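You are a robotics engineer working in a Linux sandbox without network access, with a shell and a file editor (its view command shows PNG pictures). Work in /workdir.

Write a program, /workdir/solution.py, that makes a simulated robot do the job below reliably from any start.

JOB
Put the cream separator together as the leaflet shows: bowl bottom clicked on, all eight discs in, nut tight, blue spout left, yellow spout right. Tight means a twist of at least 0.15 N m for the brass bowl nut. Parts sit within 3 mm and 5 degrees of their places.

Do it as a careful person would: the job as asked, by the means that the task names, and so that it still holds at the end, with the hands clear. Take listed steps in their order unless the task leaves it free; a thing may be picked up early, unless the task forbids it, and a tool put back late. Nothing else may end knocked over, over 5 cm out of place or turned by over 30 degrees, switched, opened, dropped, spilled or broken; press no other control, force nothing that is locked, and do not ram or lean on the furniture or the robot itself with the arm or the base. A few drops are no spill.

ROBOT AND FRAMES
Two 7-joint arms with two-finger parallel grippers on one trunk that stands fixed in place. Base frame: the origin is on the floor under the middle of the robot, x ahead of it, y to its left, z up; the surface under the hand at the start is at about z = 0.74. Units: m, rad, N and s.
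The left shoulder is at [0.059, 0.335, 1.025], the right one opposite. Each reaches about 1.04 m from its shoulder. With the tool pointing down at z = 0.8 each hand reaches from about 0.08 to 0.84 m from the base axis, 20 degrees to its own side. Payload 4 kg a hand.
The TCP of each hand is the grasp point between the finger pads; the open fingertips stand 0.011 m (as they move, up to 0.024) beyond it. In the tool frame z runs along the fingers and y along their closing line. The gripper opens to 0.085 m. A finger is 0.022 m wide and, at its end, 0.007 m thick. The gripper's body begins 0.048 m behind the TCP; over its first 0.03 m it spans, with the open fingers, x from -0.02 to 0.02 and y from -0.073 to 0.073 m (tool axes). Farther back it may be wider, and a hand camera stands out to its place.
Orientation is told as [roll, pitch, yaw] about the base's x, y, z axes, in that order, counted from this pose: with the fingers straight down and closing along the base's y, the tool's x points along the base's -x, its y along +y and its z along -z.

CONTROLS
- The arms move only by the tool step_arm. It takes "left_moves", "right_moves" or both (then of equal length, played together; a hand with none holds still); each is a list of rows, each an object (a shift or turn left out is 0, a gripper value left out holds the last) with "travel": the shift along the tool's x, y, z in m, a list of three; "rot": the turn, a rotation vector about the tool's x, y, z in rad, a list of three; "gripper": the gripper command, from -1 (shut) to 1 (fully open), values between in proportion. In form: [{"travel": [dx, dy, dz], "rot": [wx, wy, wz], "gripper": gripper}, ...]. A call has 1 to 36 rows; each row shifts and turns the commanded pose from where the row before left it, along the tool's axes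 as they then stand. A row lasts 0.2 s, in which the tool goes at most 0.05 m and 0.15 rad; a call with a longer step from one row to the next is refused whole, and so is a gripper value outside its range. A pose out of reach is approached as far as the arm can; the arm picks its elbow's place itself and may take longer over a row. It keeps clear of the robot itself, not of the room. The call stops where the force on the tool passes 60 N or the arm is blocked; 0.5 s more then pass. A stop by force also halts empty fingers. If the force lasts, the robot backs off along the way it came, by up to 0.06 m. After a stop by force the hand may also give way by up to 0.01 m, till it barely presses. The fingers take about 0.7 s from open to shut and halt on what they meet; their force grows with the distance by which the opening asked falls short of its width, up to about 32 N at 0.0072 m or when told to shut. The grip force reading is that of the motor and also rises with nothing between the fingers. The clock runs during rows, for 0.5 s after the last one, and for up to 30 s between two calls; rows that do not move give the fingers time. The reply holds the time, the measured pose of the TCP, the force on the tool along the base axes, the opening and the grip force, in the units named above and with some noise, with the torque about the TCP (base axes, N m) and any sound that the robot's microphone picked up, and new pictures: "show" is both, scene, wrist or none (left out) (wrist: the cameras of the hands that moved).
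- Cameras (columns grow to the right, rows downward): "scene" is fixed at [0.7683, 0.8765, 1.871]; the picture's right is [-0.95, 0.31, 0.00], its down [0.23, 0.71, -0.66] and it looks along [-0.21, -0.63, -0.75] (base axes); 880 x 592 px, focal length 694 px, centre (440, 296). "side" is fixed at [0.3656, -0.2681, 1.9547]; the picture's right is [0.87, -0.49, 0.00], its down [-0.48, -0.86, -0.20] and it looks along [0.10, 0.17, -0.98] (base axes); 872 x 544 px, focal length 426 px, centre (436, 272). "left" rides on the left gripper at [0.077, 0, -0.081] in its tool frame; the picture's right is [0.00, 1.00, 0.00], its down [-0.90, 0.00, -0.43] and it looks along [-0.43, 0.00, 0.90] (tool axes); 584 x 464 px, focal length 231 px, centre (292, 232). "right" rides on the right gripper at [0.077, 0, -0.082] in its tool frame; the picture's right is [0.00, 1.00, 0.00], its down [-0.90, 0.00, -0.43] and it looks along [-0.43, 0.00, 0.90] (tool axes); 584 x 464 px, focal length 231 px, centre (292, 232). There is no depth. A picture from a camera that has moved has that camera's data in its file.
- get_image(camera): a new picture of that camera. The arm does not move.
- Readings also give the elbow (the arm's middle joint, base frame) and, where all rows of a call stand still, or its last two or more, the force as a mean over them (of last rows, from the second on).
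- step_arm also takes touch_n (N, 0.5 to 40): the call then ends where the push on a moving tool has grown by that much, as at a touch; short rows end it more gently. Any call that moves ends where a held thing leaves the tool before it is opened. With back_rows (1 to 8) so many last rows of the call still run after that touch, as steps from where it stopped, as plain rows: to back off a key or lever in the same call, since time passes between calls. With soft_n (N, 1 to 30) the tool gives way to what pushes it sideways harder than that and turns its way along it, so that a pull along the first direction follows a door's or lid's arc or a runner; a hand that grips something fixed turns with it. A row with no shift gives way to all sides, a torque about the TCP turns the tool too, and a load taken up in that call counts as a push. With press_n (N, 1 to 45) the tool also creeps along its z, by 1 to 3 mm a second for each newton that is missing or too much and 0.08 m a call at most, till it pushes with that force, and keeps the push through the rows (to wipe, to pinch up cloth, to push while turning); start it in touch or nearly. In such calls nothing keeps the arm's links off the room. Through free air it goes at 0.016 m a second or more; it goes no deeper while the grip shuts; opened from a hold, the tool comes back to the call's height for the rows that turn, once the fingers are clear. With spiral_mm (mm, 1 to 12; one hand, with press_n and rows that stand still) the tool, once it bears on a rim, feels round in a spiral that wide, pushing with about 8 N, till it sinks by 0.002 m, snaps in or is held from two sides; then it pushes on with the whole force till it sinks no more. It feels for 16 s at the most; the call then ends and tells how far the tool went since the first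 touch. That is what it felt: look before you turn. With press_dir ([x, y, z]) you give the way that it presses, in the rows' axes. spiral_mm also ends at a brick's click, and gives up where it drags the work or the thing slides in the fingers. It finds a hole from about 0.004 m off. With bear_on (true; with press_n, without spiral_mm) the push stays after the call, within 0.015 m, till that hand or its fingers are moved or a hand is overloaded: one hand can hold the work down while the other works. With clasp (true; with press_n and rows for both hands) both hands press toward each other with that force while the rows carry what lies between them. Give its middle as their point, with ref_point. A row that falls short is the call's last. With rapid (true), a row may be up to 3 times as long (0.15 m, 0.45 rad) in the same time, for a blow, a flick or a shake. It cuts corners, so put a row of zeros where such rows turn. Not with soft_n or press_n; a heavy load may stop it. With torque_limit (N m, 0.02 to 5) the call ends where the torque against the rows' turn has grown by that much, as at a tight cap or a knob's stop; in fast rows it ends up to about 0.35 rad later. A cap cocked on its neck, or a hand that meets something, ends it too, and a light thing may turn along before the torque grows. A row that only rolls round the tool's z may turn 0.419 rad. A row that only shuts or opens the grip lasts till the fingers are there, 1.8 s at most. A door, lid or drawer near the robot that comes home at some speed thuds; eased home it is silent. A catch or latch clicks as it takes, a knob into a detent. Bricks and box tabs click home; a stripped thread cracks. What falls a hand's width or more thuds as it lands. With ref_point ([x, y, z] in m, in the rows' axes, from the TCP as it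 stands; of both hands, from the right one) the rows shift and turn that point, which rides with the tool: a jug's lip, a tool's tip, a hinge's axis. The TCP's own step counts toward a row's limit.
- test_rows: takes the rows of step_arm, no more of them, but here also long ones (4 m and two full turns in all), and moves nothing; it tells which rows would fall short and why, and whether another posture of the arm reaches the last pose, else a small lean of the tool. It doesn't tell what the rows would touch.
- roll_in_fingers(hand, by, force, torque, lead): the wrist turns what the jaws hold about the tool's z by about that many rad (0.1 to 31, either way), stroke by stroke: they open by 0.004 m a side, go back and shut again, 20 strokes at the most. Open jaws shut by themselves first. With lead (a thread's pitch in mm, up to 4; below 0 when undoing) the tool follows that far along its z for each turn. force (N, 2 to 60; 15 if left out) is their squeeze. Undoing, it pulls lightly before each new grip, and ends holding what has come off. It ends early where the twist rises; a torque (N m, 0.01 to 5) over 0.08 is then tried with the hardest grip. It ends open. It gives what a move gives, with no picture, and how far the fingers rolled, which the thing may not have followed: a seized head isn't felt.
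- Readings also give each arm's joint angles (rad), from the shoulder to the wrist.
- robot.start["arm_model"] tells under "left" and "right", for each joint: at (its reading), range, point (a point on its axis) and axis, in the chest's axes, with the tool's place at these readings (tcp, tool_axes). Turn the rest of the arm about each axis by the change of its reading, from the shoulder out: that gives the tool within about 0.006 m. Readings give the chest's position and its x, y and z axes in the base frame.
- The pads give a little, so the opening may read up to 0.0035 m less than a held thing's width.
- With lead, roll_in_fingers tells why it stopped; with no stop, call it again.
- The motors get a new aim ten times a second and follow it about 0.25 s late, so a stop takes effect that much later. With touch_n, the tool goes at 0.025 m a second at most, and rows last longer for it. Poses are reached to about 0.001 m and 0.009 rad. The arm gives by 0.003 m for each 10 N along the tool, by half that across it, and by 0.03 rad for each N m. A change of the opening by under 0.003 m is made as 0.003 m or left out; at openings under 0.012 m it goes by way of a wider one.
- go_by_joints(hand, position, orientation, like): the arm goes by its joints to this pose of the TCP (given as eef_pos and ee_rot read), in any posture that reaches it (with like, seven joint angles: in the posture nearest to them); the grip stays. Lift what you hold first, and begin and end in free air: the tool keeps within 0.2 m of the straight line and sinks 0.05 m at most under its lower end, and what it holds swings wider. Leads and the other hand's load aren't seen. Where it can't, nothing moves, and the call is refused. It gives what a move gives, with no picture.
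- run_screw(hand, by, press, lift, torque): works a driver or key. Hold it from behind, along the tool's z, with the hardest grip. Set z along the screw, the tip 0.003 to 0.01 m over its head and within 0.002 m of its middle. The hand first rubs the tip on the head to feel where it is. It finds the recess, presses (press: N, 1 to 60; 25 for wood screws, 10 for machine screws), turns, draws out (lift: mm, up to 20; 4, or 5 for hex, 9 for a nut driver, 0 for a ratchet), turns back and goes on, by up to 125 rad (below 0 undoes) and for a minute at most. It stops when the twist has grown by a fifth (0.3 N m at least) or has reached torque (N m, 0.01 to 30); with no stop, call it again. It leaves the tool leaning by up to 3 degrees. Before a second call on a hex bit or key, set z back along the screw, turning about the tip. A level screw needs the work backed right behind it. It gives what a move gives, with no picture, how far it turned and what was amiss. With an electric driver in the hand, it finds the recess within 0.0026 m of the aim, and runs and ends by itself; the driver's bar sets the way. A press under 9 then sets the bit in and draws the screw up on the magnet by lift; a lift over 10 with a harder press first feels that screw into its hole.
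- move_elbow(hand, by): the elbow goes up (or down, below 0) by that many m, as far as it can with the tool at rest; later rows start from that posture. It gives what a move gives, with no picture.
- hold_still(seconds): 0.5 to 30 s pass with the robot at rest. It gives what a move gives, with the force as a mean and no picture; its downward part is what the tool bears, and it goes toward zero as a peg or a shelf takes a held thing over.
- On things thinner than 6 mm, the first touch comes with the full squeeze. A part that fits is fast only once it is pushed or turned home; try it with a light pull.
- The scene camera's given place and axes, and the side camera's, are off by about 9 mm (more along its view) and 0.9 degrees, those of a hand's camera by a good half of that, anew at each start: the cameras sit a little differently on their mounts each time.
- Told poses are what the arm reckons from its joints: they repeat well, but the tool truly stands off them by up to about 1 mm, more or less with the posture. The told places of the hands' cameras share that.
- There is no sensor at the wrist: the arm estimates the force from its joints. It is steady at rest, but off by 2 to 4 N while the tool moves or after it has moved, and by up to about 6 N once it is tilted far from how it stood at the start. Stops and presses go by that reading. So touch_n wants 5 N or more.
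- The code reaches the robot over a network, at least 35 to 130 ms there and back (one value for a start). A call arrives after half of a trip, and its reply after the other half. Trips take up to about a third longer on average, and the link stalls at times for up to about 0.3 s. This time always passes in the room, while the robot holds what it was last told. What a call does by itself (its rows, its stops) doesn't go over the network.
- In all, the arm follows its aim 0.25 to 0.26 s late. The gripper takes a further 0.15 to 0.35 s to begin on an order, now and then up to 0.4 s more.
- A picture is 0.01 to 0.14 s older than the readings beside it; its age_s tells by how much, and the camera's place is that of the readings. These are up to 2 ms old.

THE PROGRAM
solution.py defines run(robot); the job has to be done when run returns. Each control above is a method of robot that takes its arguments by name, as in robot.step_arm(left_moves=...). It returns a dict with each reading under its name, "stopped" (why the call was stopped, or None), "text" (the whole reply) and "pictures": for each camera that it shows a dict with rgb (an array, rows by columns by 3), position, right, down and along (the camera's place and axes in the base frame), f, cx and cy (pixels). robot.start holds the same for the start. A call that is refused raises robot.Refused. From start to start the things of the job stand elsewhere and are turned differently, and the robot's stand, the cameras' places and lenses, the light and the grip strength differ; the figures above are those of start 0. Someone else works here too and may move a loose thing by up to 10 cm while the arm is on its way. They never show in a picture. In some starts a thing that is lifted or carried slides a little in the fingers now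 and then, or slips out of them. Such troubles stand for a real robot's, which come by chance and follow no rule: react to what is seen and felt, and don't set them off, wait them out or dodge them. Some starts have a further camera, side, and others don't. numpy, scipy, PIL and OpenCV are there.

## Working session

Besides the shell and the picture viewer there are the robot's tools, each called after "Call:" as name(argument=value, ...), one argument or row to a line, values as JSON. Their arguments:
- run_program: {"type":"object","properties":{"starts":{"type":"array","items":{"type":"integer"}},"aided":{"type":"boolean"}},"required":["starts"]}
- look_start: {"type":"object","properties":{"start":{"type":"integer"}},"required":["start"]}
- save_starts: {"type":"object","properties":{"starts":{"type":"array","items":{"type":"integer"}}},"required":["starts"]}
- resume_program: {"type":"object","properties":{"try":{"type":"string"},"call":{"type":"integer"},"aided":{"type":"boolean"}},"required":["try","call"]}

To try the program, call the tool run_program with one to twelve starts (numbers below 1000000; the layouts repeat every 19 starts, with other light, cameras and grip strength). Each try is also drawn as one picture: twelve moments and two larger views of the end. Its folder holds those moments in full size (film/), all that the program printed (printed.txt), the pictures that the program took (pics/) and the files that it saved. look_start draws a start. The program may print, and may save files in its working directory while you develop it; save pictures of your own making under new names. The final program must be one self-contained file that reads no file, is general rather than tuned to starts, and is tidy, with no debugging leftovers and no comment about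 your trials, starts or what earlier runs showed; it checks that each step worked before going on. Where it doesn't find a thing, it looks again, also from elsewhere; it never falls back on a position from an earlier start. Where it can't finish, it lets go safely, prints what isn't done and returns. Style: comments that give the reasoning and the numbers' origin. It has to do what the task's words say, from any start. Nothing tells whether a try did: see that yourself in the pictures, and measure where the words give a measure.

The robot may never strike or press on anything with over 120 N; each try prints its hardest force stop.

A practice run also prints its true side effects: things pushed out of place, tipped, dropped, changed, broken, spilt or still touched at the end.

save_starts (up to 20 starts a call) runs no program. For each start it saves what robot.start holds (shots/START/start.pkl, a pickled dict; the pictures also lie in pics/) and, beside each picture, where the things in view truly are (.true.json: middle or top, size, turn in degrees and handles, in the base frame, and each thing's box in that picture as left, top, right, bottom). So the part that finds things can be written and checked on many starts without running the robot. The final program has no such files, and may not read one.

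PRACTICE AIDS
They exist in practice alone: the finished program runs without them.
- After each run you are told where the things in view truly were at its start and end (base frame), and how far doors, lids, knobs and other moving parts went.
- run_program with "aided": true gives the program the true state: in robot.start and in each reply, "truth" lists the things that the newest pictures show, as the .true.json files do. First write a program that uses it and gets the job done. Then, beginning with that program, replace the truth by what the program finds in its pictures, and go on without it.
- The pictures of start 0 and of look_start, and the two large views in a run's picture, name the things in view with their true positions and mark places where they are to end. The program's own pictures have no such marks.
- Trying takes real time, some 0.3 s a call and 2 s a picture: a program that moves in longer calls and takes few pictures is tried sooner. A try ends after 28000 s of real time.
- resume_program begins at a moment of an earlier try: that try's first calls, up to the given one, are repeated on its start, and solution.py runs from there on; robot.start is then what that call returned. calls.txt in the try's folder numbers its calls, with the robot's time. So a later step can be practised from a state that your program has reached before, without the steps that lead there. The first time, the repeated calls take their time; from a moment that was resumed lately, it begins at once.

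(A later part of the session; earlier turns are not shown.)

```bash
cd /workdir; cat src/1_geometry.py src/2_shapes.py
```

```text
"""Put the cream separator together in the order of its leaflet.

The hand cameras find each part by laying the outlines of its measured shape over the pictures.
A small planner picks the hand and the grip, by way of a stop on the table where no one grip
serves both ends. Every part is looked at before it is gripped, in the fingers, and in its seat.

Lengths are in m unless a table says mm. A pose is a 4 x 4 matrix; a part's frame has its origin
in the middle of its foot and z along its axis.
"""
from copy import copy
from dataclasses import dataclass, replace
from functools import cached_property, lru_cache
from itertools import islice, product

import cv2
import numpy as np
from scipy.ndimage import maximum_filter
from scipy.spatial.transform import Rotation

TABLE = 0.74  # height of the table's top, from the job's description
MM = 0.001
DEG = np.pi / 180
UP = np.array([0.0, 0.0, 1.0])


class Trouble(Exception):
    """A step did not go as expected; the text says what was seen or felt."""


# ---------------------------------------------------------------------------------------------
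# Poses
# ---------------------------------------------------------------------------------------------

def norm(v):
    return np.linalg.norm(v, axis=-1)


def unit(v):
    return v / np.maximum(norm(v)[..., None], 1e-12)


def wrap(angle):
    return (angle + np.pi) % (2 * np.pi) - np.pi


def frame(axes=np.eye(3), origin=(0, 0, 0)):
    pose = np.zeros(np.broadcast_shapes(np.shape(axes)[:-2], np.shape(origin)[:-1]) + (4, 4))
    pose[..., :3, :3], pose[..., :3, 3], pose[..., 3, 3] = axes, origin, 1
    return pose


def shift(x=0.0, y=0.0, z=0.0):
    return frame(origin=np.stack(np.broadcast_arrays(x, y, z), -1))


def turn(rotation_vector):
    shape = np.shape(rotation_vector)[:-1]
    axes = Rotation.from_rotvec(np.reshape(rotation_vector, (-1, 3))).as_matrix()
    return frame(axes.reshape(shape + (3, 3)))


def spin(angle):
    return turn(np.multiply.outer(angle, UP))


def pitch(angle):
    return turn(np.multiply.outer(angle, [0.0, 1.0, 0.0]))


def inverse(pose):
    return np.linalg.inv(pose)


def place(pose):
    return pose[..., :3, 3]


def axis(pose):
    return pose[..., :3, 2]


def moved(pose, points):
    """The points (n by 3) of a frame as seen from outside it, for one pose or an array of them."""
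    return points @ np.swapaxes(pose[..., :3, :3], -1, -2) + pose[..., None, :3, 3]


def rotation_vector(pose):
    return Rotation.from_matrix(pose[:3, :3]).as_rotvec()


def swing(a, b):
    """The rotation vector of the shortest turn from direction a to direction b."""
    normal = np.cross(a, b)
    return unit(normal) * np.arctan2(norm(normal), a @ b)


def tilt(pose):
    return np.arccos(np.clip(pose[..., 2, 2], -1, 1))


def heading(pose):
    return np.arctan2(pose[1, 0], pose[0, 0])


def motion(step):
    """The pose for a shift (three numbers) and a rotation vector (three more)."""
    return frame(origin=step[..., :3]) @ turn(step[..., 3:])


def lattice(*ranges):
    """All combinations of the values, one to a row."""
    return np.stack(np.meshgrid(*ranges, indexing="ij"), -1).reshape(-1, len(ranges))


def batches(rows):
    """The rows, a few hundred at a time, which keeps the arrays of a search small."""
    return np.array_split(rows, 1 + len(rows) // 300)


def spread(reach, step):
    """Values a step apart from -reach to reach, 0 among them."""
    count = int(round(reach / step))
    return np.arange(-count, count + 1) * step


# ---------------------------------------------------------------------------------------------
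# Shapes
# ---------------------------------------------------------------------------------------------

class Turned:
    """A solid of revolution, given by the corners (radius, height; mm) of its section."""

    CELL, BORDER = 0.5 * MM, 80 * MM  # of the table of distances

    def __init__(self, corners, pose=np.eye(4)):
        self.pose = pose
        self.corners = np.array(corners) * MM
        self.sides = np.roll(self.corners, -1, 0) - self.corners
        bends = (unit(self.sides) * unit(np.roll(self.sides, 1, 0))).sum(1)
        self.rims = self.corners[(self.corners[:, 0] > 0) & (bends < np.cos(25 * DEG))]
        size = np.round((self.corners.max(0) + [self.BORDER, 2 * self.BORDER]) / self.CELL).astype(int)
        outside = np.ones(size[::-1], np.uint8)
        outline = np.round((self.corners + [0, self.BORDER]) / self.CELL).astype(np.int32)
        cv2.fillPoly(outside, [outline], 0)
        self.distances = cv2.distanceTransform(outside, cv2.DIST_L2, 5) * self.CELL

    def distance(self, points):
        """How far the points are from the solid: 0 inside, and counted only up to BORDER."""
        rows = (points[..., 2] + self.BORDER) / self.CELL + 0.5
        columns = np.hypot(points[..., 0], points[..., 1]) / self.CELL + 0.5
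        return self.distances[np.clip(rows, 0, self.distances.shape[0] - 1).astype(int),
                              np.clip(columns, 0, self.distances.shape[1] - 1).astype(int)]

    def skin(self, gap):
        """Points all over the surface, about a gap apart."""
        rings = [self.ring(*(corner + share * side), gap)[0]
                 for corner, side in zip(self.corners, self.sides) if corner[0] or side[0]
                 for share in np.arange(0, 1, 1 / np.ceil(norm(side) / gap))]
        return np.concatenate(rings)

    @staticmethod
    def ring(radius, height, gap):
        angles = np.linspace(0, 2 * np.pi, int(2 * np.pi * radius / gap) + 3, endpoint=False)
        cos, sin, zero = np.cos(angles), np.sin(angles), np.zeros_like(angles)
        return np.c_[radius * cos, radius * sin, zero + height], np.c_[-sin, cos, zero]

    def lines(self, eye, gap):
        """Points and directions of the lines that an eye may see: the rims and the outlines."""
        found = [self.ring(radius, height, gap) for radius, height in self.rims]
        for (radius, height), (dr, dz) in zip(self.corners, self.sides):
            if abs(dz) < 4 * MM or not (radius or dr):
                continue
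            # The outline of a cone runs where its normal is square to the line of sight.
            cosine = (radius + dr / dz * (eye[2] - height)) / max(np.hypot(*eye[:2]), 1e-6)
            if abs(cosine) >= 1:
                continue
            count = int(np.hypot(dr, dz) / gap) + 1
            shares = (np.arange(count)[:, None] + 0.5) / count
            for angle in np.arctan2(eye[1], eye[0]) + np.arccos(cosine) * np.array([-1, 1]):
                outward = np.array([np.cos(angle), np.sin(angle), 0])
                along = dr * outward + dz * UP
                found.append((radius * outward + height * UP + shares * along,
                              np.tile(unit(along), (count, 1))))
        return [np.concatenate(each) for each in zip(*found)]

    def hides(self, points, eye):
        """Whether the solid lies between each point and the eye: a ray cuts each cone twice."""
        rays = unit(eye - points)
        (r0, z0), (dr, dz) = self.corners.T, self.sides.T
        start, ray = points[:, None], rays[:, None]
        offset, slope = dz * r0 + dr * (start[..., 2] - z0), dr * ray[..., 2]
        a = dz ** 2 * (ray[..., :2] ** 2).sum(-1) - slope ** 2
        b = dz ** 2 * (ray[..., :2] * start[..., :2]).sum(-1) - slope * offset
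        c = dz ** 2 * (start[..., :2] ** 2).sum(-1) - offset ** 2
        root = np.sqrt(np.maximum(b * b - a * c, 0))
        hidden = np.zeros(len(points), bool)
        for far in (-b + root, -b - root):
            far = far / np.where(a == 0, 1e-30, a)
            cut = start + far[..., None] * ray
            r, z = np.hypot(cut[..., 0], cut[..., 1]) - r0, cut[..., 2] - z0
            share = (r * dr + z * dz) / (dr ** 2 + dz ** 2)
            on_side = (abs(share - 0.5) < 0.5) & (np.hypot(r - share * dr, z - share * dz) < 1e-5)
            hidden |= (on_side & (far > 0.3 * MM) & (far < norm(eye - points)[:, None])).any(1)
        return hidden


class Block:
    """A box of a size (mm) round the origin of its pose."""

    def __init__(self, size, pose):
        self.pose = pose
        self.half = np.array(size) * MM / 2

    def distance(self, points):
        return norm(np.maximum(abs(points) - self.half, 0))

    def skin(self, gap):
        shares = lattice(*[np.linspace(-1, 1, int(2 * half / gap) + 2) for half in self.half])
        return shares[abs(shares).max(1) == 1] * self.half

    def lines(self, eye, gap):
        shares = lattice(*[np.linspace(-1, 1, int(2 * half / gap) + 2) for half in self.half])
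        shares = shares[(abs(shares) == 1).sum(1) == 2]
        return shares * self.half, 1.0 * (abs(shares) < 1)

    def hides(self, points, eye):
        rays = eye - points + 1e-12
        ends = (np.array([-1, 1])[:, None, None] * (self.half - 0.1 * MM) - points) / rays
        return np.maximum(ends.min(0).max(1), 0) < np.minimum(ends.max(0).min(1), 1)


@dataclass(eq=False)
class Kind:
    """A sort of thing on the table."""

    name: str
    paint: str
    solids: list
    span: float = 0  # degrees of turn about its own axis that have to be told apart
    two_way: bool = False  # whether it is the same upside down

    def __post_init__(self):
        self.skin = np.concatenate([moved(s.pose, s.skin(7 * MM)) for s in self.solids])
        self.height = self.skin[:, 2].max()
        self.radius = norm(self.skin[:, :2]).max()
        self.middle = UP * self.height / 2
        self.bound = norm(self.skin - self.middle).max()

    def above_table(self, pose):
        return moved(pose, self.skin)[:, 2].min() > TABLE - MM

    def rests(self):
        """The poses in which it may lie over the table's origin: upright, then on the long sides
        of its section's hull. A spout on its side rolls either way till its pipe meets the table."""
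        poses = [shift(z=TABLE)]
        if isinstance(self.solids[-1], Turned):
            half = self.solids[-1].corners
            hull = cv2.convexHull(np.vstack([half, half * [-1, 1]]).astype(np.float32))[:, 0]
            for corner, side in zip(hull, np.roll(hull, -1, 0) - hull):
                angle = np.arctan2(side[1], side[0]) % (2 * np.pi)
                if 0 < angle < (179 if self.two_way else 181) * DEG and norm(side) > 0.5 * self.bound:
                    pose = shift(z=TABLE) @ pitch(angle) @ shift(-corner[0], 0, -corner[1])
                    roll = next(roll for roll in np.arange(180) * DEG if self.above_table(pose @ spin(roll)))
                    poses += [pose @ spin(each) for each in {roll, -roll}]
        return [shift(*-moved(pose, self.middle[None])[0, :2]) @ pose for pose in poses]


def pipe(start, end):
    """The pipe of a spout, between two points (radius, height; mm) on the part's x side."""
    run = np.subtract(end, start)
    pose = shift(start[0] * MM, 0, start[1] * MM) @ pitch(np.arctan2(*run))
    return Turned([(0, 0), (8.3, 0), (8.3, norm(run)), (0, norm(run))], pose)


# The sections were measured in close pictures of the parts, to about half a millimetre.
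BASE = Kind("base", "green", [Turned([
    (0, 0), (70, 0), (70, 7), (62, 7), (58, 56), (54, 60), (45, 60), (45, 63), (43, 66.5), (4, 66.5),
    (4, 96), (0, 96)])])
BOTTOM = Kind("bowl bottom", "steel", [Turned([
    (4.7, 0), (40, 0), (40, 14), (38, 14), (38, 8), (25, 8), (11.5, 30), (7.8, 30), (7.8, 107),
    (5.5, 110), (4.7, 110)])])
RING = Kind("rubber ring", "red", [Turned([(32, 0), (37, 0), (37, 5), (32, 5)])], two_way=True)
DISC = Kind("disc", "steel", [Turned([
    (29, 0), (31, 0), (16, 22), (12.8, 22), (12.8, 26), (8.5, 26), (8.5, 21), (15, 21)])])
TOP_DISC = Kind("top disc", "white", [Turned([
    (29, 0), (31, 0), (16, 22), (13, 22), (13, 36), (8.5, 36), (8.5, 21), (15, 21)])])
HOOD = Kind("hood", "steel", [Turned([
    (35, 0), (37, 0), (37, 50), (17, 79), (17, 88), (8.5, 88), (8.5, 82), (15, 79), (35, 50)])])
NUT = Kind("nut", "yellow", [Turned([
    (8.7, 0), (14.1, 0), (14.8, 0.7), (14.8, 9), (14.1, 9.7), (8.7, 9.7), (8.3, 9.3), (8.3, 0.4)])],
    two_way=True)
BLUE = Kind("blue spout", "blue", [pipe((57, 82.5), (111.5, 72)), Turned([
    (46, 0), (49, 0), (49, 68), (58, 68), (58, 92), (55, 92), (55, 71), (30, 71), (30, 89), (27, 89),
    (27, 68), (46, 68)])], span=360)
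YELLOW = Kind("yellow spout", "yellow", [pipe((57, 22), (111.5, 12.5)), Turned([
    (52, 0), (54.5, 0), (54.5, 6), (58, 6), (58, 32), (55, 32), (55, 9), (21, 19), (21, 16), (52, 6)])],
    span=360)
CHAMBER = Kind("float chamber", "white", [Turned([
    (52, 0), (54.5, 0), (54.5, 6), (58, 6), (58, 40), (55, 40), (55, 12), (28.5, 12), (28.5, 21.5),
    (26, 21.5), (26, 12), (3.5, 12), (3.5, 6), (52, 6)])])
FLOAT = Kind("float", "red", [Turned([
    (0, 0), (22.8, 0), (24.8, 2), (24.8, 10), (22.8, 12), (7.8, 12), (7.8, 20), (6.8, 21), (0, 21)])])
TANK = Kind("tank", "steel", [Turned([
    (52, 0), (54.5, 0), (54.5, 6), (58, 6), (68, 34), (69.5, 63.5), (71.5, 63.5), (71.5, 65.5),
    (67.5, 65.5), (66.5, 34), (56, 9), (11.5, 9), (11.5, 27), (6.5, 27), (6.5, 9), (0, 9), (0, 6),
    (52, 6)])])
PLUG = Kind("plug", "black", [Turned([
    (0, 0), (4.5, 0), (5.8, 2), (5.8, 61), (10.1, 61), (10.8, 61.7), (10.8, 78), (8.9, 80), (0, 80)])])
STAND = Kind("wooden stand", "wood", [Block((57, 57, 26), shift(z=13 * MM))], span=90)
REST = Kind("wooden rest", "wood", [Block((8, 60, 10), shift(x * MM, 0, 5 * MM)) for x in (-25, 25)]
            + [Block((42, 8, 4), shift(z=2 * MM))], span=180)
LEAFLET = Kind("leaflet", "white", [Block((297, 420, 2), pitch(-58 * DEG) @ shift(148.5 * MM))],
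               span=60)  # it faces the reader


@dataclass(eq=False)
class Thing:
    """One thing, and where it is believed to be."""

    kind: Kind
    pose: np.ndarray
    fitted: bool = False  # whether it sits in its place on the separator
    propped: bool = False  # whether it leans on something rather than rests on the table

    @property
    def lies(self):
        return 20 * DEG < tilt(self.pose) < 160 * DEG

    @property
    def aimed(self):
        """Whether a turn about the vertical changes how it looks."""
        return self.kind.span > 0 or self.lies

    @property
    def middle(self):
        return moved(self.pose, self.kind.middle[None])[0]

    @property
    def skin(self):
        return moved(self.pose, self.kind.skin)

    def footprint(self):
        return cv2.convexHull(self.skin[:, :2].astype(np.float32))

    def overlaps(self, other):
        """Whether the two claim the same spot of the table. Things may lie on the wooden ones,
        and stand under what is fitted on the base."""
        if (self.kind.paint == "wood") != (other.kind.paint == "wood") or other.fitted and other.kind is not BASE:
            return False
        if norm(self.middle - other.middle) > self.kind.bound + other.kind.bound:
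            return False
        prints = [thing.footprint() / MM for thing in (self, other)]
        return cv2.intersectConvexConvex(*prints)[0] > 0.35 * min(map(cv2.contourArea, prints))

    def solids(self):
        return [(solid, self.pose @ solid.pose) for solid in self.kind.solids]

    def distance(self, points):
        return np.min([solid.distance(moved(inverse(pose), points))
                       for solid, pose in self.solids()], 0)

    def hides(self, points, eye):
        hidden = np.zeros(len(points), bool)
        rays = unit(eye - points)
        near = norm(np.cross(self.middle - points, rays)) < self.kind.bound
        for solid, pose in self.solids() if near.any() else ():
            local = moved(inverse(pose), np.vstack([points[near], eye]))
            hidden[near] |= solid.hides(local[:-1], local[-1])
        return hidden

    def lines(self, eye, gap):
        """Points and directions along the thing's edges and outlines, hidden ones among them."""
        found = []
        for solid, pose in self.solids():
            points, directions = solid.lines(moved(inverse(pose), eye[None])[0], gap)
            found.append((moved(pose, points), directions @ pose[:3, :3].T))
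        return [np.concatenate(each) for each in zip(*found)]


def without(things, *some):
    return [other for other in things if other not in some]


def as_one(things):
    """The things joined into one, in the frame of the first."""
    solids = []
    for solid, pose in (pair for thing in things for pair in thing.solids()):
        solids.append(copy(solid))
        solids[-1].pose = inverse(things[0].pose) @ pose
    return Thing(Kind("several things", "", solids), things[0].pose)
```

```bash
cd /workdir; cat src/3_vision.py src/4_search.py
```

```text
# ---------------------------------------------------------------------------------------------
# Seeing
# ---------------------------------------------------------------------------------------------

TRUST = 0.25  # weight of an edge point that is a pixel off; low, as neighbours share their errors
FEW = 20  # points added to each count, which discounts the fit of what is barely in view


def finger_reach(opening):
    """How far the fingertips stand beyond the TCP. They swing on links 57 mm long."""
    return (24.3 - 57.15) * MM + np.sqrt((57.15 * MM) ** 2 - (opening / 2 - 5 * MM) ** 2)


def finger_pieces(opening):
    """The convex pieces of the gripper: half their width along x, and their section in y and z."""
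    gap, tip = opening / 2 / MM, finger_reach(opening) / MM
    pad = [(gap, tip), (gap + 7, tip), (gap + 13, tip - 38), (gap, tip - 38)]
    heel = [(gap + 2, tip - 38), (gap + 14, tip - 36), (gap + 31, tip - 47), (gap + 29, tip - 56),
            (gap + 2, tip - 48)]
    inner_link = [(gap + 2, tip - 43), (gap + 12, tip - 39), (20, -72), (7, -72)]
    outer_link = [(gap + 32, tip - 48), (gap + 20, tip - 48), (30, -72), (gap / 2 + 50, -72)]
    palm = [(0, -60), (25, -60), (38, -72), (0, -72)]
    return [(half * MM, np.array(section) * [side * MM, MM]) for side in (-1, 1) for half, section
            in ((11, pad), (14, heel), (20, inner_link), (14, outer_link), (27, palm))]


def ramp(value, none, full):
    return np.clip((value - none) / (full - none), 0, 1)


def paints(red, blue, light):
    """How well colours fit each paint, from 0 to 1.

    The arguments are the logarithms of red to green, blue to green and brightness, less the same
    of the brown table top; that takes out the camera's cast and the light. The ramps lie between
    the ranges that were measured on the things and on the top.
    """
    grey = ramp(blue - red, 0.1, 0.22) * ramp(red, -0.45, -0.3)
    return {"table": ramp(np.hypot(red, blue), 0.12, 0.07) * ramp(abs(light), 0.9, 0.6),
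            "steel": grey * ramp(light, -1.1, -0.7),
            "white": grey * ramp(light, 0.1, 0.55),
            "red": ramp(red, 0.12, 0.3) * ramp(blue, -0.5, -0.3),
            "blue": ramp(blue, 0.3, 0.45) * ramp(red, -0.25, -0.4),
            "yellow": ramp(blue, -0.1, -0.25) * ramp(red, 0.25, 0.12),
            "green": ramp(red, -0.3, -0.5) * ramp(blue, 0.3, 0.15),
            "wood": ramp(light, 0.3, 0.55) * ramp(blue, 0.12, 0.04) * ramp(red, 0.15, 0.05),
            "black": grey * ramp(light, -0.2, -0.55)}


PAINTS = {name: number for number, name in enumerate(paints(0, 0, 0))}


class View:
    """A picture of a hand's camera, made ready for finding things."""

    def __init__(self, picture, hand):
        axes = np.c_[picture["right"], picture["down"], picture["along"]]
        self.told = frame(Rotation.from_matrix(axes).as_matrix(), picture["position"])
        if hand.camera is None:
            hand.camera = inverse(hand.measured) @ self.told
        self.hand, self.tool, self.opening = hand, self.told @ inverse(hand.camera), hand.opening
        self.focal = picture["f"]
        self.centre = np.array([picture["cx"], picture["cy"]]) - 0.5  # counted in pixels' middles
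        self.size = np.array(picture["rgb"].shape[1::-1])

        image = cv2.GaussianBlur(np.float32(picture["rgb"]), (0, 0), 0.7)
        dx, dy = (cv2.Sobel(image, cv2.CV_32F, *way, scale=1 / 8) for way in ((1, 0), (0, 1)))
        # The doubled angle of each edge, as a vector whose length is near 1 where it is distinct.
        doubled = np.dstack([(dx * dx - dy * dy).sum(2), (2 * dx * dy).sum(2)]) \
            / ((dx * dx + dy * dy).sum(2, keepdims=True) + 6 ** 2)
        self.sharp, self.soft = np.float16(doubled), np.float16(cv2.GaussianBlur(doubled, (0, 0), 2))
        self.image = np.uint8(image + 0.5)
        self.mask_fingers()

    @cached_property
    def paints(self):
        """How well each pixel fits each paint, from 0 to 255."""
        logs = np.log(np.float32(np.dstack([self.image, self.image.mean(2)])) + 6)
        tones = np.dstack([logs[..., 0] - logs[..., 1], logs[..., 2] - logs[..., 1], logs[..., 3]])
        # In front of the robot, most of what is seen is the table's top.
        pixels, _ = self.project(lattice(np.arange(0.42, 0.75, 0.01), spread(0.5, 0.01), [TABLE]))
        pixels = pixels[self.read(self.free, pixels)]
        if self.hand.brown is None or len(pixels) > 300:
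            self.hand.brown = np.median(self.read(tones, pixels), 0)
        tones -= self.hand.brown
        # Its sheen changes slowly over the picture, so each pixel is set against the top near it.
        top = np.float32(self.free & (abs(tones) < (0.1, 0.1, 0.5)).all(2))[..., None]
        sums = cv2.blur(np.dstack([tones * top, top]), (121, 121))
        tones -= sums[..., :3] / (sums[..., 3:] + 0.03)
        return np.dstack([np.uint8(255 * fit) for fit in paints(*np.moveaxis(tones, 2, 0)).values()])

    def mask_fingers(self):
        """Mark as free what shows the room rather than the gripper or the picture's border."""
        covered = np.zeros(self.size[::-1], np.uint8)
        for half, section in finger_pieces(self.opening):
            corners = np.array([(x, y, z) for x in (-half, half) for y, z in section])
            pixels, _ = self.project(moved(self.tool, corners))
            cv2.fillConvexPoly(covered, cv2.convexHull(pixels.round().astype(np.int32)), 1)
        self.free = np.cumsum(cv2.dilate(covered, np.ones((7, 7))), 0) == 0  # the hand rises from below
        self.free[[0, 1, -2, -1]] = self.free[:, [0, 1, -2, -1]] = False

    @property
    def pose(self):
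        return self.told @ self.hand.mount

    @property
    def eye(self):
        return place(self.pose)

    def project(self, points):
        local = (points - self.eye) @ self.pose[:3, :3]
        depth = np.maximum(local[..., 2], 5 * MM)
        return local[..., :2] / depth[..., None] * self.focal + self.centre, depth

    def read(self, image, pixels):
        index = np.clip(pixels + 0.5, 0, self.size - 1).astype(np.int32)
        return image.reshape(-1, *image.shape[2:]).take(index[..., 1] * self.size[0] + index[..., 0], 0)

    def visible(self, points, directions, things):
        """The points of lines that the things don't hide, and the lines' normals in the picture."""
        keep = self.read(self.free, self.project(points)[0])
        for thing in things:
            keep[keep] = ~thing.hides(points[keep], self.eye)
        points, directions = points[keep], directions[keep]
        along = unit(self.project(points + 0.1 * MM * directions)[0] - self.project(points)[0])
        return points, along[:, ::-1] * [1, -1]

    def lines(self, thing, others=(), gap=4):
        """The thing's visible lines, a point every so many pixels."""
        gap = gap * norm(thing.middle - self.eye) / self.focal
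        return self.visible(*thing.lines(self.eye, gap), [thing, *others])

    def agreement(self, pixels, normals, soft=False):
        """For each point, 1 on a distinct edge that runs its way, -1 across one, 0 on none."""
        (x, y), edges = np.float32(normals.T), self.read(self.soft if soft else self.sharp, pixels)
        return edges[..., 0] * (x * x - y * y) + edges[..., 1] * (2 * x * y)

    def slide(self, points, normals, reach):
        """As edges(), but all points move as one: no line can then be taken for its neighbour."""
        slides, pixels = lattice(spread(reach, 1), spread(reach, 1)), self.project(points)[0]
        scores = np.concatenate([self.agreement(pixels + some[:, None], normals).sum(1) for some in batches(slides)])
        distinct = scores.max() > 0.35 * (len(points) + FEW)
        return normals @ slides[scores.argmax()], np.full(len(points), float(distinct))

    def edges(self, points, normals, reach):
        """How far along each normal (pixels) the nearest distinct edge lies, and its weight."""
        steps = spread(reach + 1, 0.25)
        pixels = (self.project(points)[0][:, None] + steps[:, None] * normals[:, None]).astype(np.float32)
        samples = cv2.remap(np.float32(self.image), pixels, None, cv2.INTER_CUBIC)
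        slope, steps = norm(samples[:, 4:] - samples[:, :-4]), steps[3:-3]
        before, here, after = slope[:, :-2], slope[:, 1:-1], slope[:, 2:]
        merit = (here >= before) * (here > after) * here / (here + 20) * np.exp(-(steps / reach) ** 2)
        best = np.arange(len(points)), merit.argmax(1)
        bend = np.minimum(before[best] - 2 * here[best] + after[best], -1e-6)
        offset = steps[best[1]] + np.clip(0.125 * (before[best] - after[best]) / bend, -0.25, 0.25)
        return offset, (merit[best] > 0) * here[best] ** 2 / (here[best] ** 2 + 15 ** 2)

    def band(self, points, normals):
        """As edges(), but for the middle of a red band within 9 mm."""
        pixels, depths = self.project(points)
        steps = np.outer(self.focal / depths, spread(9 * MM, 0.25 * MM))
        pixels = pixels[:, None] + steps[..., None] * normals[:, None]
        red = self.read(self.paints, pixels)[..., PAINTS["red"]] / 255
        whole = self.read(self.free, pixels).all(1) & (red.mean(1) > 0.12)
        return (red * steps).sum(1) / (red.sum(1) + 1e-6), 1.0 * whole

    def misses(self, thing, others, reach):
        """Points on the thing, their normals, how far along these they are seen, and how surely."""
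        if thing.kind is RING:  # its edges lie too close together to be told apart
            points, directions = Turned.ring(*RING.solids[0].corners.mean(0), 2 * MM)
            points, directions = moved(thing.pose, points), directions @ thing.pose[:3, :3].T
            points, normals = self.visible(points, directions, others)
            return points, normals, *self.band(points, normals)
        points, normals = self.lines(thing, others)
        if len(points) < 8:
            return points, normals, np.zeros(len(points)), np.zeros(len(points))
        return points, normals, *(self.slide if reach > 3 else self.edges)(points, normals, reach)


def adjust(things, views, freedom, others=(), reaches=(3, 2, 1.5, 1.5), about=None, hand=None):
    """Move the things till their lines lie on the edges in the views (Gauss-Newton).

    freedom says how far a thing may be off, along and about the x, y and z of the frame "about";
    without one, those of the base, at the thing's middle. reaches tell for each round how many
    pixels away an edge is sought. With a hand, the mount of its camera is found too.
    """
    spreads = np.r_[np.tile(freedom, len(things)), [4 * MM] * 3, [0.6 * DEG] * 3] + 1e-9
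    if hand is None:
        spreads[-6:] = 1e-9
    total = np.zeros(len(spreads))
    pivots = [frame(origin=thing.middle) if about is None else about for thing in things]
    for reach in reaches:
        matrix, vector = np.diag(spreads ** -2), -total / spreads ** 2
        for (number, thing), view in product(enumerate(things), views):
            points, normals, offsets, weights = view.misses(thing, without(others, thing), reach)
            weights = TRUST * weights / (1 + (offsets / (0.35 * reach)) ** 2)
            pixels, depths = view.project(points)
            axes, pivot = view.pose[:3, :3], pivots[number]
            sway = (normals * (pixels - view.centre)).sum(1)
            slopes = np.c_[normals * view.focal, -sway] / depths[:, None] @ axes.T
            rows = np.c_[slopes @ pivot[:3, :3], np.cross(points - place(pivot), slopes) @ pivot[:3, :3],
                         -slopes @ axes, -np.cross(points - view.eye, slopes) @ axes]
            index = np.r_[6 * number:6 * number + 6, -6:0]
            matrix[np.ix_(index, index)] += rows.T @ (rows * weights[:, None])
            vector[index] += rows.T @ (weights * offsets)
        step = spreads * np.linalg.solve(matrix * np.outer(spreads, spreads), vector * spreads)
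        total += step
        for thing, pivot, own in zip(things, pivots, step.reshape(-1, 6)):
            thing.pose = pivot @ motion(own) @ inverse(pivot) @ thing.pose
        if hand is not None:
            hand.mount = hand.mount @ motion(step[-6:])


# ---------------------------------------------------------------------------------------------
# Finding
# ---------------------------------------------------------------------------------------------

SURE = 0.42  # the least fit of a thing that counts as seen
PLAIN = 0.62  # and the fit from which there is no need to look further


def fits(thing, views, others, motions=np.eye(4)[None], soft=False):
    """How well the thing fits after each motion: about 0.7 where it is, under 0.4 where it is not."""
    total, count = np.zeros(len(motions)), FEW
    for view in views:
        points, normals = view.lines(thing, others, gap=max(4, thing.kind.bound / (12 * MM)))
        for some in batches(np.arange(len(motions))):
            pixels, _ = view.project(moved(motions[some], points))
            total[some] += (view.agreement(pixels, normals, soft) * view.read(view.free, pixels)).sum(1)
        count += len(points)
    return total / count


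def match(thing, views, others, motions=np.eye(4)[None], soft=False):
    """Leave the thing in the motion where it fits best, and tell how well."""
    scores = fits(thing, views, others, motions, soft)
    thing.pose = motions[scores.argmax()] @ thing.pose
    return scores.max()


def refit(thing, views, others, about, ranges, freedom):
    """Find the thing near its believed pose, and tell how well it fits.

    The ranges are shifts along and turns about the x, y and z of the frame "about". The believed
    pose and the best few of those are adjusted; the farther one ends, the better it has to fit.
    """
    motions = about @ motion(lattice(*ranges)) @ inverse(about)
    scores = fits(thing, views, others, motions, soft=True).reshape([len(each) for each in ranges])
    peaks = np.flatnonzero(scores == maximum_filter(scores, 3))
    trials = []
    for start in (np.eye(4), *motions[peaks[np.argsort(-scores.flat[peaks])[:6]]]):
        trial = replace(thing, pose=start @ thing.pose)
        adjust([trial], views, freedom, others, (3 if trials else 5, 3, 2, 1.5, 1.5), about)
        fit = match(trial, views, others)
        doubt = 0.15 * ramp(norm(trial.skin - thing.skin).max(), 0.5 * MM, 5 * MM)
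        trials.append((fit - doubt, fit, trial.pose))
    _, fit, thing.pose = max(trials, key=lambda trial: trial[0])
    return fit


def slides(thing, reach, step):
    """Motions over the table, with turns where they show."""
    x, y, arc = lattice(spread(reach, step), spread(reach, step), spread(reach * thing.aimed, step)).T
    return shift(x, y) @ shift(*thing.middle) @ spin(arc / thing.kind.bound) @ shift(*-thing.middle)


def fit_of(thing, views, others):
    """How well the thing fits where it is. A spout is first turned to where its pipe is seen,
    which is too small a share of the whole to be found with it; without the pipe it doesn't fit."""
    if thing.kind.span < 360:
        return match(thing, views, others)
    kind, trials = replace(thing.kind, solids=thing.kind.solids[:1]), []
    for pose in thing.pose @ spin(spread(30 if thing.fitted else 180, 6) * DEG):
        alone, turns = Thing(kind, pose), pose @ spin(spread(3, 1) * DEG) @ inverse(pose)
        trials.append((match(alone, views, [replace(thing, pose=pose), *others], turns), alone.pose))
    fit, pose = max(trials, key=lambda pair: pair[0])
    if fit < 0.25:
        return fit
    thing.pose = pose
    return match(thing, views, others)


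def settle(thing, views, others):
    """Fit the thing flat on the table, or propped on something where several views show that.
    Tell how well it fits."""
    spin_freedom, others = 5 * DEG * thing.aimed, without(others, thing)
    adjust([thing], views, [3 * MM, 3 * MM, 0, 0, 0, spin_freedom], others)
    if len(views) > 1:
        free, flat = replace(thing, propped=True), match(thing, views, others)
        freedom = [3 * MM, 3 * MM, 5 * MM, 8 * DEG, 8 * DEG, spin_freedom]
        if flat < PLAIN and thing.kind.paint != "wood" and thing.kind is not LEAFLET:
            ranges = [spread(12 * MM, 4 * MM)] * 2 + [np.arange(-4, 29, 4) * MM] + [spread(36 * DEG, 9 * DEG)] * 2
            refit(free, views[:3], others, frame(origin=thing.middle), ranges + [[0]], freedom)
        adjust([free], views, freedom, others, (3, 3, 2, 1.5))
        better = thing.kind is RING or match(free, views, others) > flat + 0.05
        if thing.propped or (better and (free.skin - thing.skin)[:, 2].max() > 3.5 * MM):
            thing.pose, thing.propped = free.pose, True
    return fit_of(thing, views, others)


def best_views(thing, views, count=5):
    """The views that show the most of the thing, and the largest."""
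    def worth(view):
        pixels, depths = view.project(thing.skin[::5])
        return np.mean(view.read(view.free, pixels)) ** 2 / norm(thing.middle - view.eye)

    return [view for view in sorted(views, key=worth, reverse=True)[:count] if worth(view) > 0]


class Colours:
    """The paints that the views agree on in the space over the table, cell by cell."""

    CELL = 6 * MM

    def __init__(self, views):
        # The space spans what the arms reach, up to the top of the highest part.
        xs, ys, heights = (np.arange(*span, self.CELL) for span in ((0.1, 1.15), (-0.9, 0.9), (0, 0.115)))
        self.floor, layers = lattice(xs, ys, [TABLE]).reshape(len(xs), len(ys), 3), []
        for height in heights:
            cells, total, weights = self.floor + height * UP, 0, 1e-6
            for view in views:
                pixels, _ = view.project(cells)
                weight = np.float32(view.read(view.free, pixels) / norm(cells - view.eye) ** 2)[..., None]
                total, weights = total + view.read(view.paints, pixels) * weight, weights + weight
            layers.append(np.uint8(total / weights))
        self.cells = np.moveaxis(np.array(layers), 3, 0).copy()

    def paint(self, name, layer=0):
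        return self.cells[PAINTS[name], layer] / np.float32(255)

    def table(self):
        """The corners of the table's top: the rectangle round the largest brown patch."""
        brown = cv2.morphologyEx(np.uint8(self.paint("table") > 0.6), cv2.MORPH_OPEN, np.ones((3, 3)))
        _, labels, sizes, _ = cv2.connectedComponentsWithStats(brown)
        patch = self.floor[labels == 1 + sizes[1:, cv2.CC_STAT_AREA].argmax(), :2]
        return cv2.boxPoints(cv2.minAreaRect(patch.astype(np.float32)))

    def vote(self, kind, pose):
        """For each spot, how much of the kind's paint lies on it there, with bare table round it."""
        cells = np.round((moved(pose, kind.skin) - TABLE * UP) / self.CELL).astype(int)
        cells = cells[cells[:, 2] < self.cells.shape[1]]
        size = abs(cells[:, :2]).max() + 4
        covered = np.zeros((2 * size + 1, 2 * size + 1), np.uint8)
        covered[cells[:, 0] + size, cells[:, 1] + size] = 1
        halo = np.float32(cv2.dilate(covered, np.ones((7, 7))) - cv2.dilate(covered, np.ones((3, 3))))
        sample = np.random.default_rng(0).permutation(cells)[:150]
        on = sum(np.roll(self.paint(kind.paint, max(z, 0)), (-x, -y), (0, 1)) for x, y, z in sample) / len(sample)
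        return on * (0.2 + cv2.filter2D(self.paint("table"), -1, halo / halo.sum()))

    def guesses(self, kind, rest, table):
        """The poses on the table that the colours speak for, the likeliest first."""
        span = 360 if Thing(kind, rest).lies else kind.span
        poses = spin(spread(span / 2, 10) * DEG) @ rest
        votes = np.array([self.vote(kind, pose) for pose in poses])
        best = votes.max(0)
        peaks = np.argwhere((best == maximum_filter(best, 7)) & (best > 0.08))
        peaks = sorted(map(tuple, peaks), key=lambda cell: -best[cell])
        return [shift(*self.floor[cell][:2]) @ poses[votes[:, cell[0], cell[1]].argmax()]
                for cell in peaks if inside(table, self.floor[cell]) > -20 * MM]


def inside(outline, point):
    """How far the point lies inside the outline; below 0 outside."""
    return cv2.pointPolygonTest(outline, (float(point[0]), float(point[1])), True)


def find(wanted, views, known, table, fallen=False):
    """Search the views for the wanted kinds beside the known things; strike those found off the list.

    The colours give guesses and the edges judge them. Each round takes the best ones, which
    leaves fewer false guesses for the next. Unless they may have fallen, things are taken to
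    stand upright till the last round.
    """
    colours, found = Colours(views) if wanted else None, []
    for upright, least, tries in ((not fallen, 0.55, 4), (not fallen, 0.5, 8), (False, SURE, 12)):
        scored = []
        for kind in dict.fromkeys(wanted):
            for rest in kind.rests()[:1 if upright else None]:
                guesses = (Thing(kind, pose) for pose in colours.guesses(kind, rest, table))
                guesses = (guess for guess in guesses if not any(map(guess.overlaps, known + found)))
                for guess in islice(guesses, tries + 2 * wanted.count(kind)):
                    seen, step = best_views(guess, views), max(3 * MM, kind.bound / 40)
                    for reach in (5 * step, 3 * step):
                        match(guess, seen[:3], known + found, slides(guess, reach, step), soft=True)
                    scored.append((match(guess, seen, known + found, slides(guess, step, step / 3)), guess))
        for score, guess in sorted(scored, key=lambda pair: -pair[0]):
            if score > least and guess.kind in wanted and not any(map(guess.overlaps, known + found)):
                wanted.remove(guess.kind)
                found.append(guess)
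    return found
```

```bash
cd /workdir; cat src/5_arms.py
```

```text
# ---------------------------------------------------------------------------------------------
# Arms
# ---------------------------------------------------------------------------------------------

DOWN = np.diag([1.0, -1.0, -1.0, 1.0])  # the tool with its fingers down and its camera ahead
TOLD_ZERO = np.diag([-1.0, 1.0, -1.0])  # the tool's axes at roll, pitch and yaw 0
UPPER_ARM, FOREARM, WRIST_TO_TCP = 0.4208, 0.3143, 0.3095  # from the robot's arm model


def posture(origin, facing, lean=0.0):
    """A tool pose whose camera stands out toward the bearing "facing"; a lean puts it on top."""
    return frame(origin=origin) @ spin(facing) @ pitch(-lean) @ DOWN


def lean_and_facing(pose):
    lean = swing(-UP, axis(pose))
    return lean, heading(turn(-lean) @ pose)


def raised(pose, height):
    return shift(z=height) @ pose


def rows_between(poses):
    return [{"travel": place(step).tolist(), "rot": rotation_vector(step).tolist()}
            for step in inverse(poses[:-1]) @ poses[1:]]


@lru_cache(None)
def hand_skin(opening):
    """Points over the hand up to the wrist, and what share of a margin each needs: fingertips none."""
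    points = [(x, *(corner + share * side)) for half, section in finger_pieces(opening)
              for corner, side in zip(section, np.roll(section, -1, 0) - section)
              for share in np.arange(0, 1, 1 / np.ceil(norm(side) / (7 * MM)))
              for x in np.linspace(-half, half, 4)]
    body = Turned([(0, 0), (47, 0), (47, 290), (0, 290)], shift(z=-362 * MM))
    knuckles = Block((28, 124 + 0.15 * opening / MM, 34), shift(z=-83 * MM))
    camera = Block((80, 56, 95), shift(72 * MM, 0, -112 * MM))
    points = np.vstack([points] + [moved(solid.pose, solid.skin(20 * MM)) for solid in (body, knuckles, camera)])
    return points, ramp(points[:, 2], -30 * MM, -72 * MM)


class Hand:
    """One arm with its gripper and camera."""

    def __init__(self, robot, readings, side):
        self.robot, self.readings, self.side = robot, readings, side
        self.sign = 1 if side == "left" else -1
        self.shoulder = np.array([0.06, 0.332 * self.sign, 1.0248])
        self.home = posture((0.33, 0.52 * self.sign, 1.10), 0.0)  # clear of the other arm's work
        self.camera = self.brown = None  # the camera's told place on the tool; its table colour
        self.mount = np.eye(4)  # how the camera truly sits, from its told place
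        self.load = self.grip = self.taken_at = None  # the thing in the fingers, how they have it, from where
        self.heard = ""  # the sounds during this hand's moves
        self.pose = self.measured  # where the tool is aimed

    def reading(self, name):
        return np.array(self.readings[f"{self.side}_{name}"])

    @property
    def measured(self):
        axes = Rotation.from_euler("xyz", self.reading("ee_rot")).as_matrix() @ TOLD_ZERO
        return frame(axes, self.reading("eef_pos"))

    @property
    def opening(self):
        return float(self.reading("opening"))

    @property
    def twisted(self):
        """Whether the shoulder or the wrist has flipped over, as each may when it passes through
        its straight position. The wrist tells that only while the fingers point down."""
        joints = abs(self.reading("joint angles"))
        return joints[0] > 1.9 or joints[2] > 1.6 or (joints[4] > 1.5 and tilt(self.pose @ DOWN) < 35 * DEG)

    def shut_on(self, grip):
        """Whether the opening fits the grip. The pads give, so it may read 3.5 mm less."""
        return max(grip.width - 3.6 * MM, 0.5 * MM) < self.opening < grip.width + 4 * MM

    def wrist(self, poses):
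        """Where the wrist is, from the shoulder."""
        return place(poses) - WRIST_TO_TCP * axis(poses) - self.shoulder

    def bearing(self, pose):
        return np.arctan2(*self.wrist(pose)[1::-1])

    def strain(self, poses):
        """How awkward each pose is for the arm with its elbow up: 0 at ease, infinite past a limit."""
        wrist = self.wrist(poses)
        stretch, outward = norm(wrist)[..., None], unit(wrist)
        along = (UPPER_ARM ** 2 - FOREARM ** 2 + stretch ** 2) / (2 * stretch)
        upward = unit(UP - outward * outward[..., 2:])
        elbow = along * outward + np.sqrt(np.maximum(UPPER_ARM ** 2 - along ** 2, 0)) * upward
        bend = np.arccos(np.clip((unit(wrist - elbow) * axis(poses)).sum(-1), -1, 1))
        facing = np.arctan2(poses[..., 1, 0] + poses[..., 0, 1], poses[..., 0, 0] - poses[..., 1, 1])
        twist = wrap(facing - np.arctan2(wrist[..., 1], wrist[..., 0]))
        # The joints allow a stretch of 0.243 to 0.735 m, a bend of 2.04 and a twist of 3.05 rad.
        shares = np.array([ramp(stretch[..., 0], 0.66, 0.722), ramp(stretch[..., 0], 0.34, 0.255),
                           ramp(bend, 1.7, 2.0), ramp(abs(twist), 0.5, 2.7),
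                           ramp(norm((wrist + self.shoulder)[..., :2]), 0.36, 0.2)])
        return np.where(shares.max(0) < 1, (shares ** 2).sum(0), np.inf)

    def reaches(self, poses):
        """Whether the poses come within the arm's limits and stay there."""
        within = np.isfinite(self.strain(poses))
        return within[within.argmax():].all()

    def path(self, goals, step=0.04, start=None):
        """The poses, a row apart, from the start through the goals; the last joint isn't overwound."""
        poses = [self.pose if start is None else start]
        lean, facing = lean_and_facing(poses[0])
        twist = wrap(facing - self.bearing(poses[0]))
        if start is None and abs(twist) > 2.4:  # only the joint tells which way round it is wound
            wound = -self.sign * self.reading("joint angles")[6]
            twist = wound + wrap(twist - wound)
        facing = self.bearing(poses[0]) + twist
        for goal in goals:
            new_lean, new_facing = lean_and_facing(goal)
            spun = wrap(new_facing - facing)
            if abs(spun) > 0.3:
                spun = self.bearing(goal) + wrap(new_facing - self.bearing(goal)) - facing
            origin, travel = place(poses[-1]), place(goal) - place(poses[-1])
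            count = int(max(norm(travel) / step, (norm(new_lean - lean) + abs(spun)) / 0.14)) + 1
            shares = np.arange(1, count + 1)[:, None] / count
            poses += list(frame(origin=origin + shares * travel) @ turn(lean + shares * (new_lean - lean))
                          @ spin(facing + shares[:, 0] * spun) @ DOWN)
            lean, facing = new_lean, facing + spun
        return np.array(poses)

    def note(self, reply, aim=None):
        """Take in a reply, and give the reason for its stop.

        The arm hunts round its aim by half a millimetre. So the aim is reckoned from the rows,
        and gives way to the reading only as far as the two differ by more than that.
        """
        self.readings.update(reply)
        self.pose = self.measured
        if aim is not None and not reply["stopped"]:
            gap = place(aim) - place(self.pose)
            self.pose = shift(*gap * 0.75 * ramp(norm(gap), 3 * MM, MM)) @ self.pose
        self.heard += "".join(line for line in reply["text"].split("\n") if line.startswith("heard"))
        if self.load is not None:
            self.load.pose = self.pose @ inverse(self.grip.pose)
        return reply["stopped"] or ""

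    def call(self, control, aim=None, **arguments):
        try:
            return self.note(getattr(self.robot, control)(**arguments), aim)
        except self.robot.Refused as refusal:
            raise Trouble(f"{control} was refused: {refusal}") from None

    def step(self, rows, **options):
        aim = self.pose
        for row in rows:
            aim = aim @ motion(np.r_[row.get("travel", (0, 0, 0)), row.get("rot", (0, 0, 0))])
        stop = self.call("step_arm", aim, **{self.side + "_moves": rows}, **options)
        if "left the tool" in stop or (stop and not options):
            raise Trouble(stop)
        return stop

    def glide(self, *goals, step=0.04, **options):
        """Go through the goals; with touch_n, tell whether something was met on the way."""
        for _ in range(2):  # after a push, the arm's give makes the first go end short
            rows, poses = [], self.path(goals, step)
            for row, pose in zip(rows_between(poses), poses[1:]):
                # The arm lags, and without a still row it would cut the corner at a goal.
                rows += [row, {}] if any(np.allclose(pose, goal) for goal in goals) else [row]
            for first in range(0, len(rows), 36):
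                stop = self.step(rows[first:first + 36], **options)
                if "as was asked" in stop:
                    return True
                if stop:
                    raise Trouble(stop)
            if norm(place(self.pose) - place(goals[-1])) < 5 * MM:
                return False
            goals = goals[-1:]
        raise Trouble(f"the {self.side} arm fell short")

    def hit(self, goal):
        """Go to a near goal, and take out what is left of the way."""
        for _ in range(3):
            self.glide(goal, step=0.02)
            error = inverse(goal) @ self.pose
            if norm(place(error)) < 0.3 * MM and norm(rotation_vector(error)) < 0.3 * DEG:
                break

    def can_follow(self, goals):
        poses = self.path(goals)
        poses = poses[np.unique(np.linspace(0, len(poses) - 1, 37).round().astype(int))]
        try:
            return "fall short" not in self.robot.test_rows(**{self.side + "_moves": rows_between(poses)})["text"]
        except self.robot.Refused:
            return False

    def set_jaws(self, opening):
        if abs(opening - self.opening) > 2 * MM or not opening:
            self.step([{"gripper": float(np.clip(opening / 0.0425 - 1, -1, 1))}])

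    def unfold(self):
        """Go home by the joints, into the posture with the elbow up that strain() reckons with."""
        angles = [-0.61, 0.04, 0.0, 1.65, 0.0, 1.46, 0.61]
        try:
            self.call("go_by_joints", hand=self.side, position=place(self.home).tolist(),
                      orientation=[0.0, 0.0, np.pi], like=angles)
        except Trouble:
            self.glide(self.home)

    def look(self):
        return View(self.robot.get_image(camera=self.side)["pictures"][self.side], self)
```

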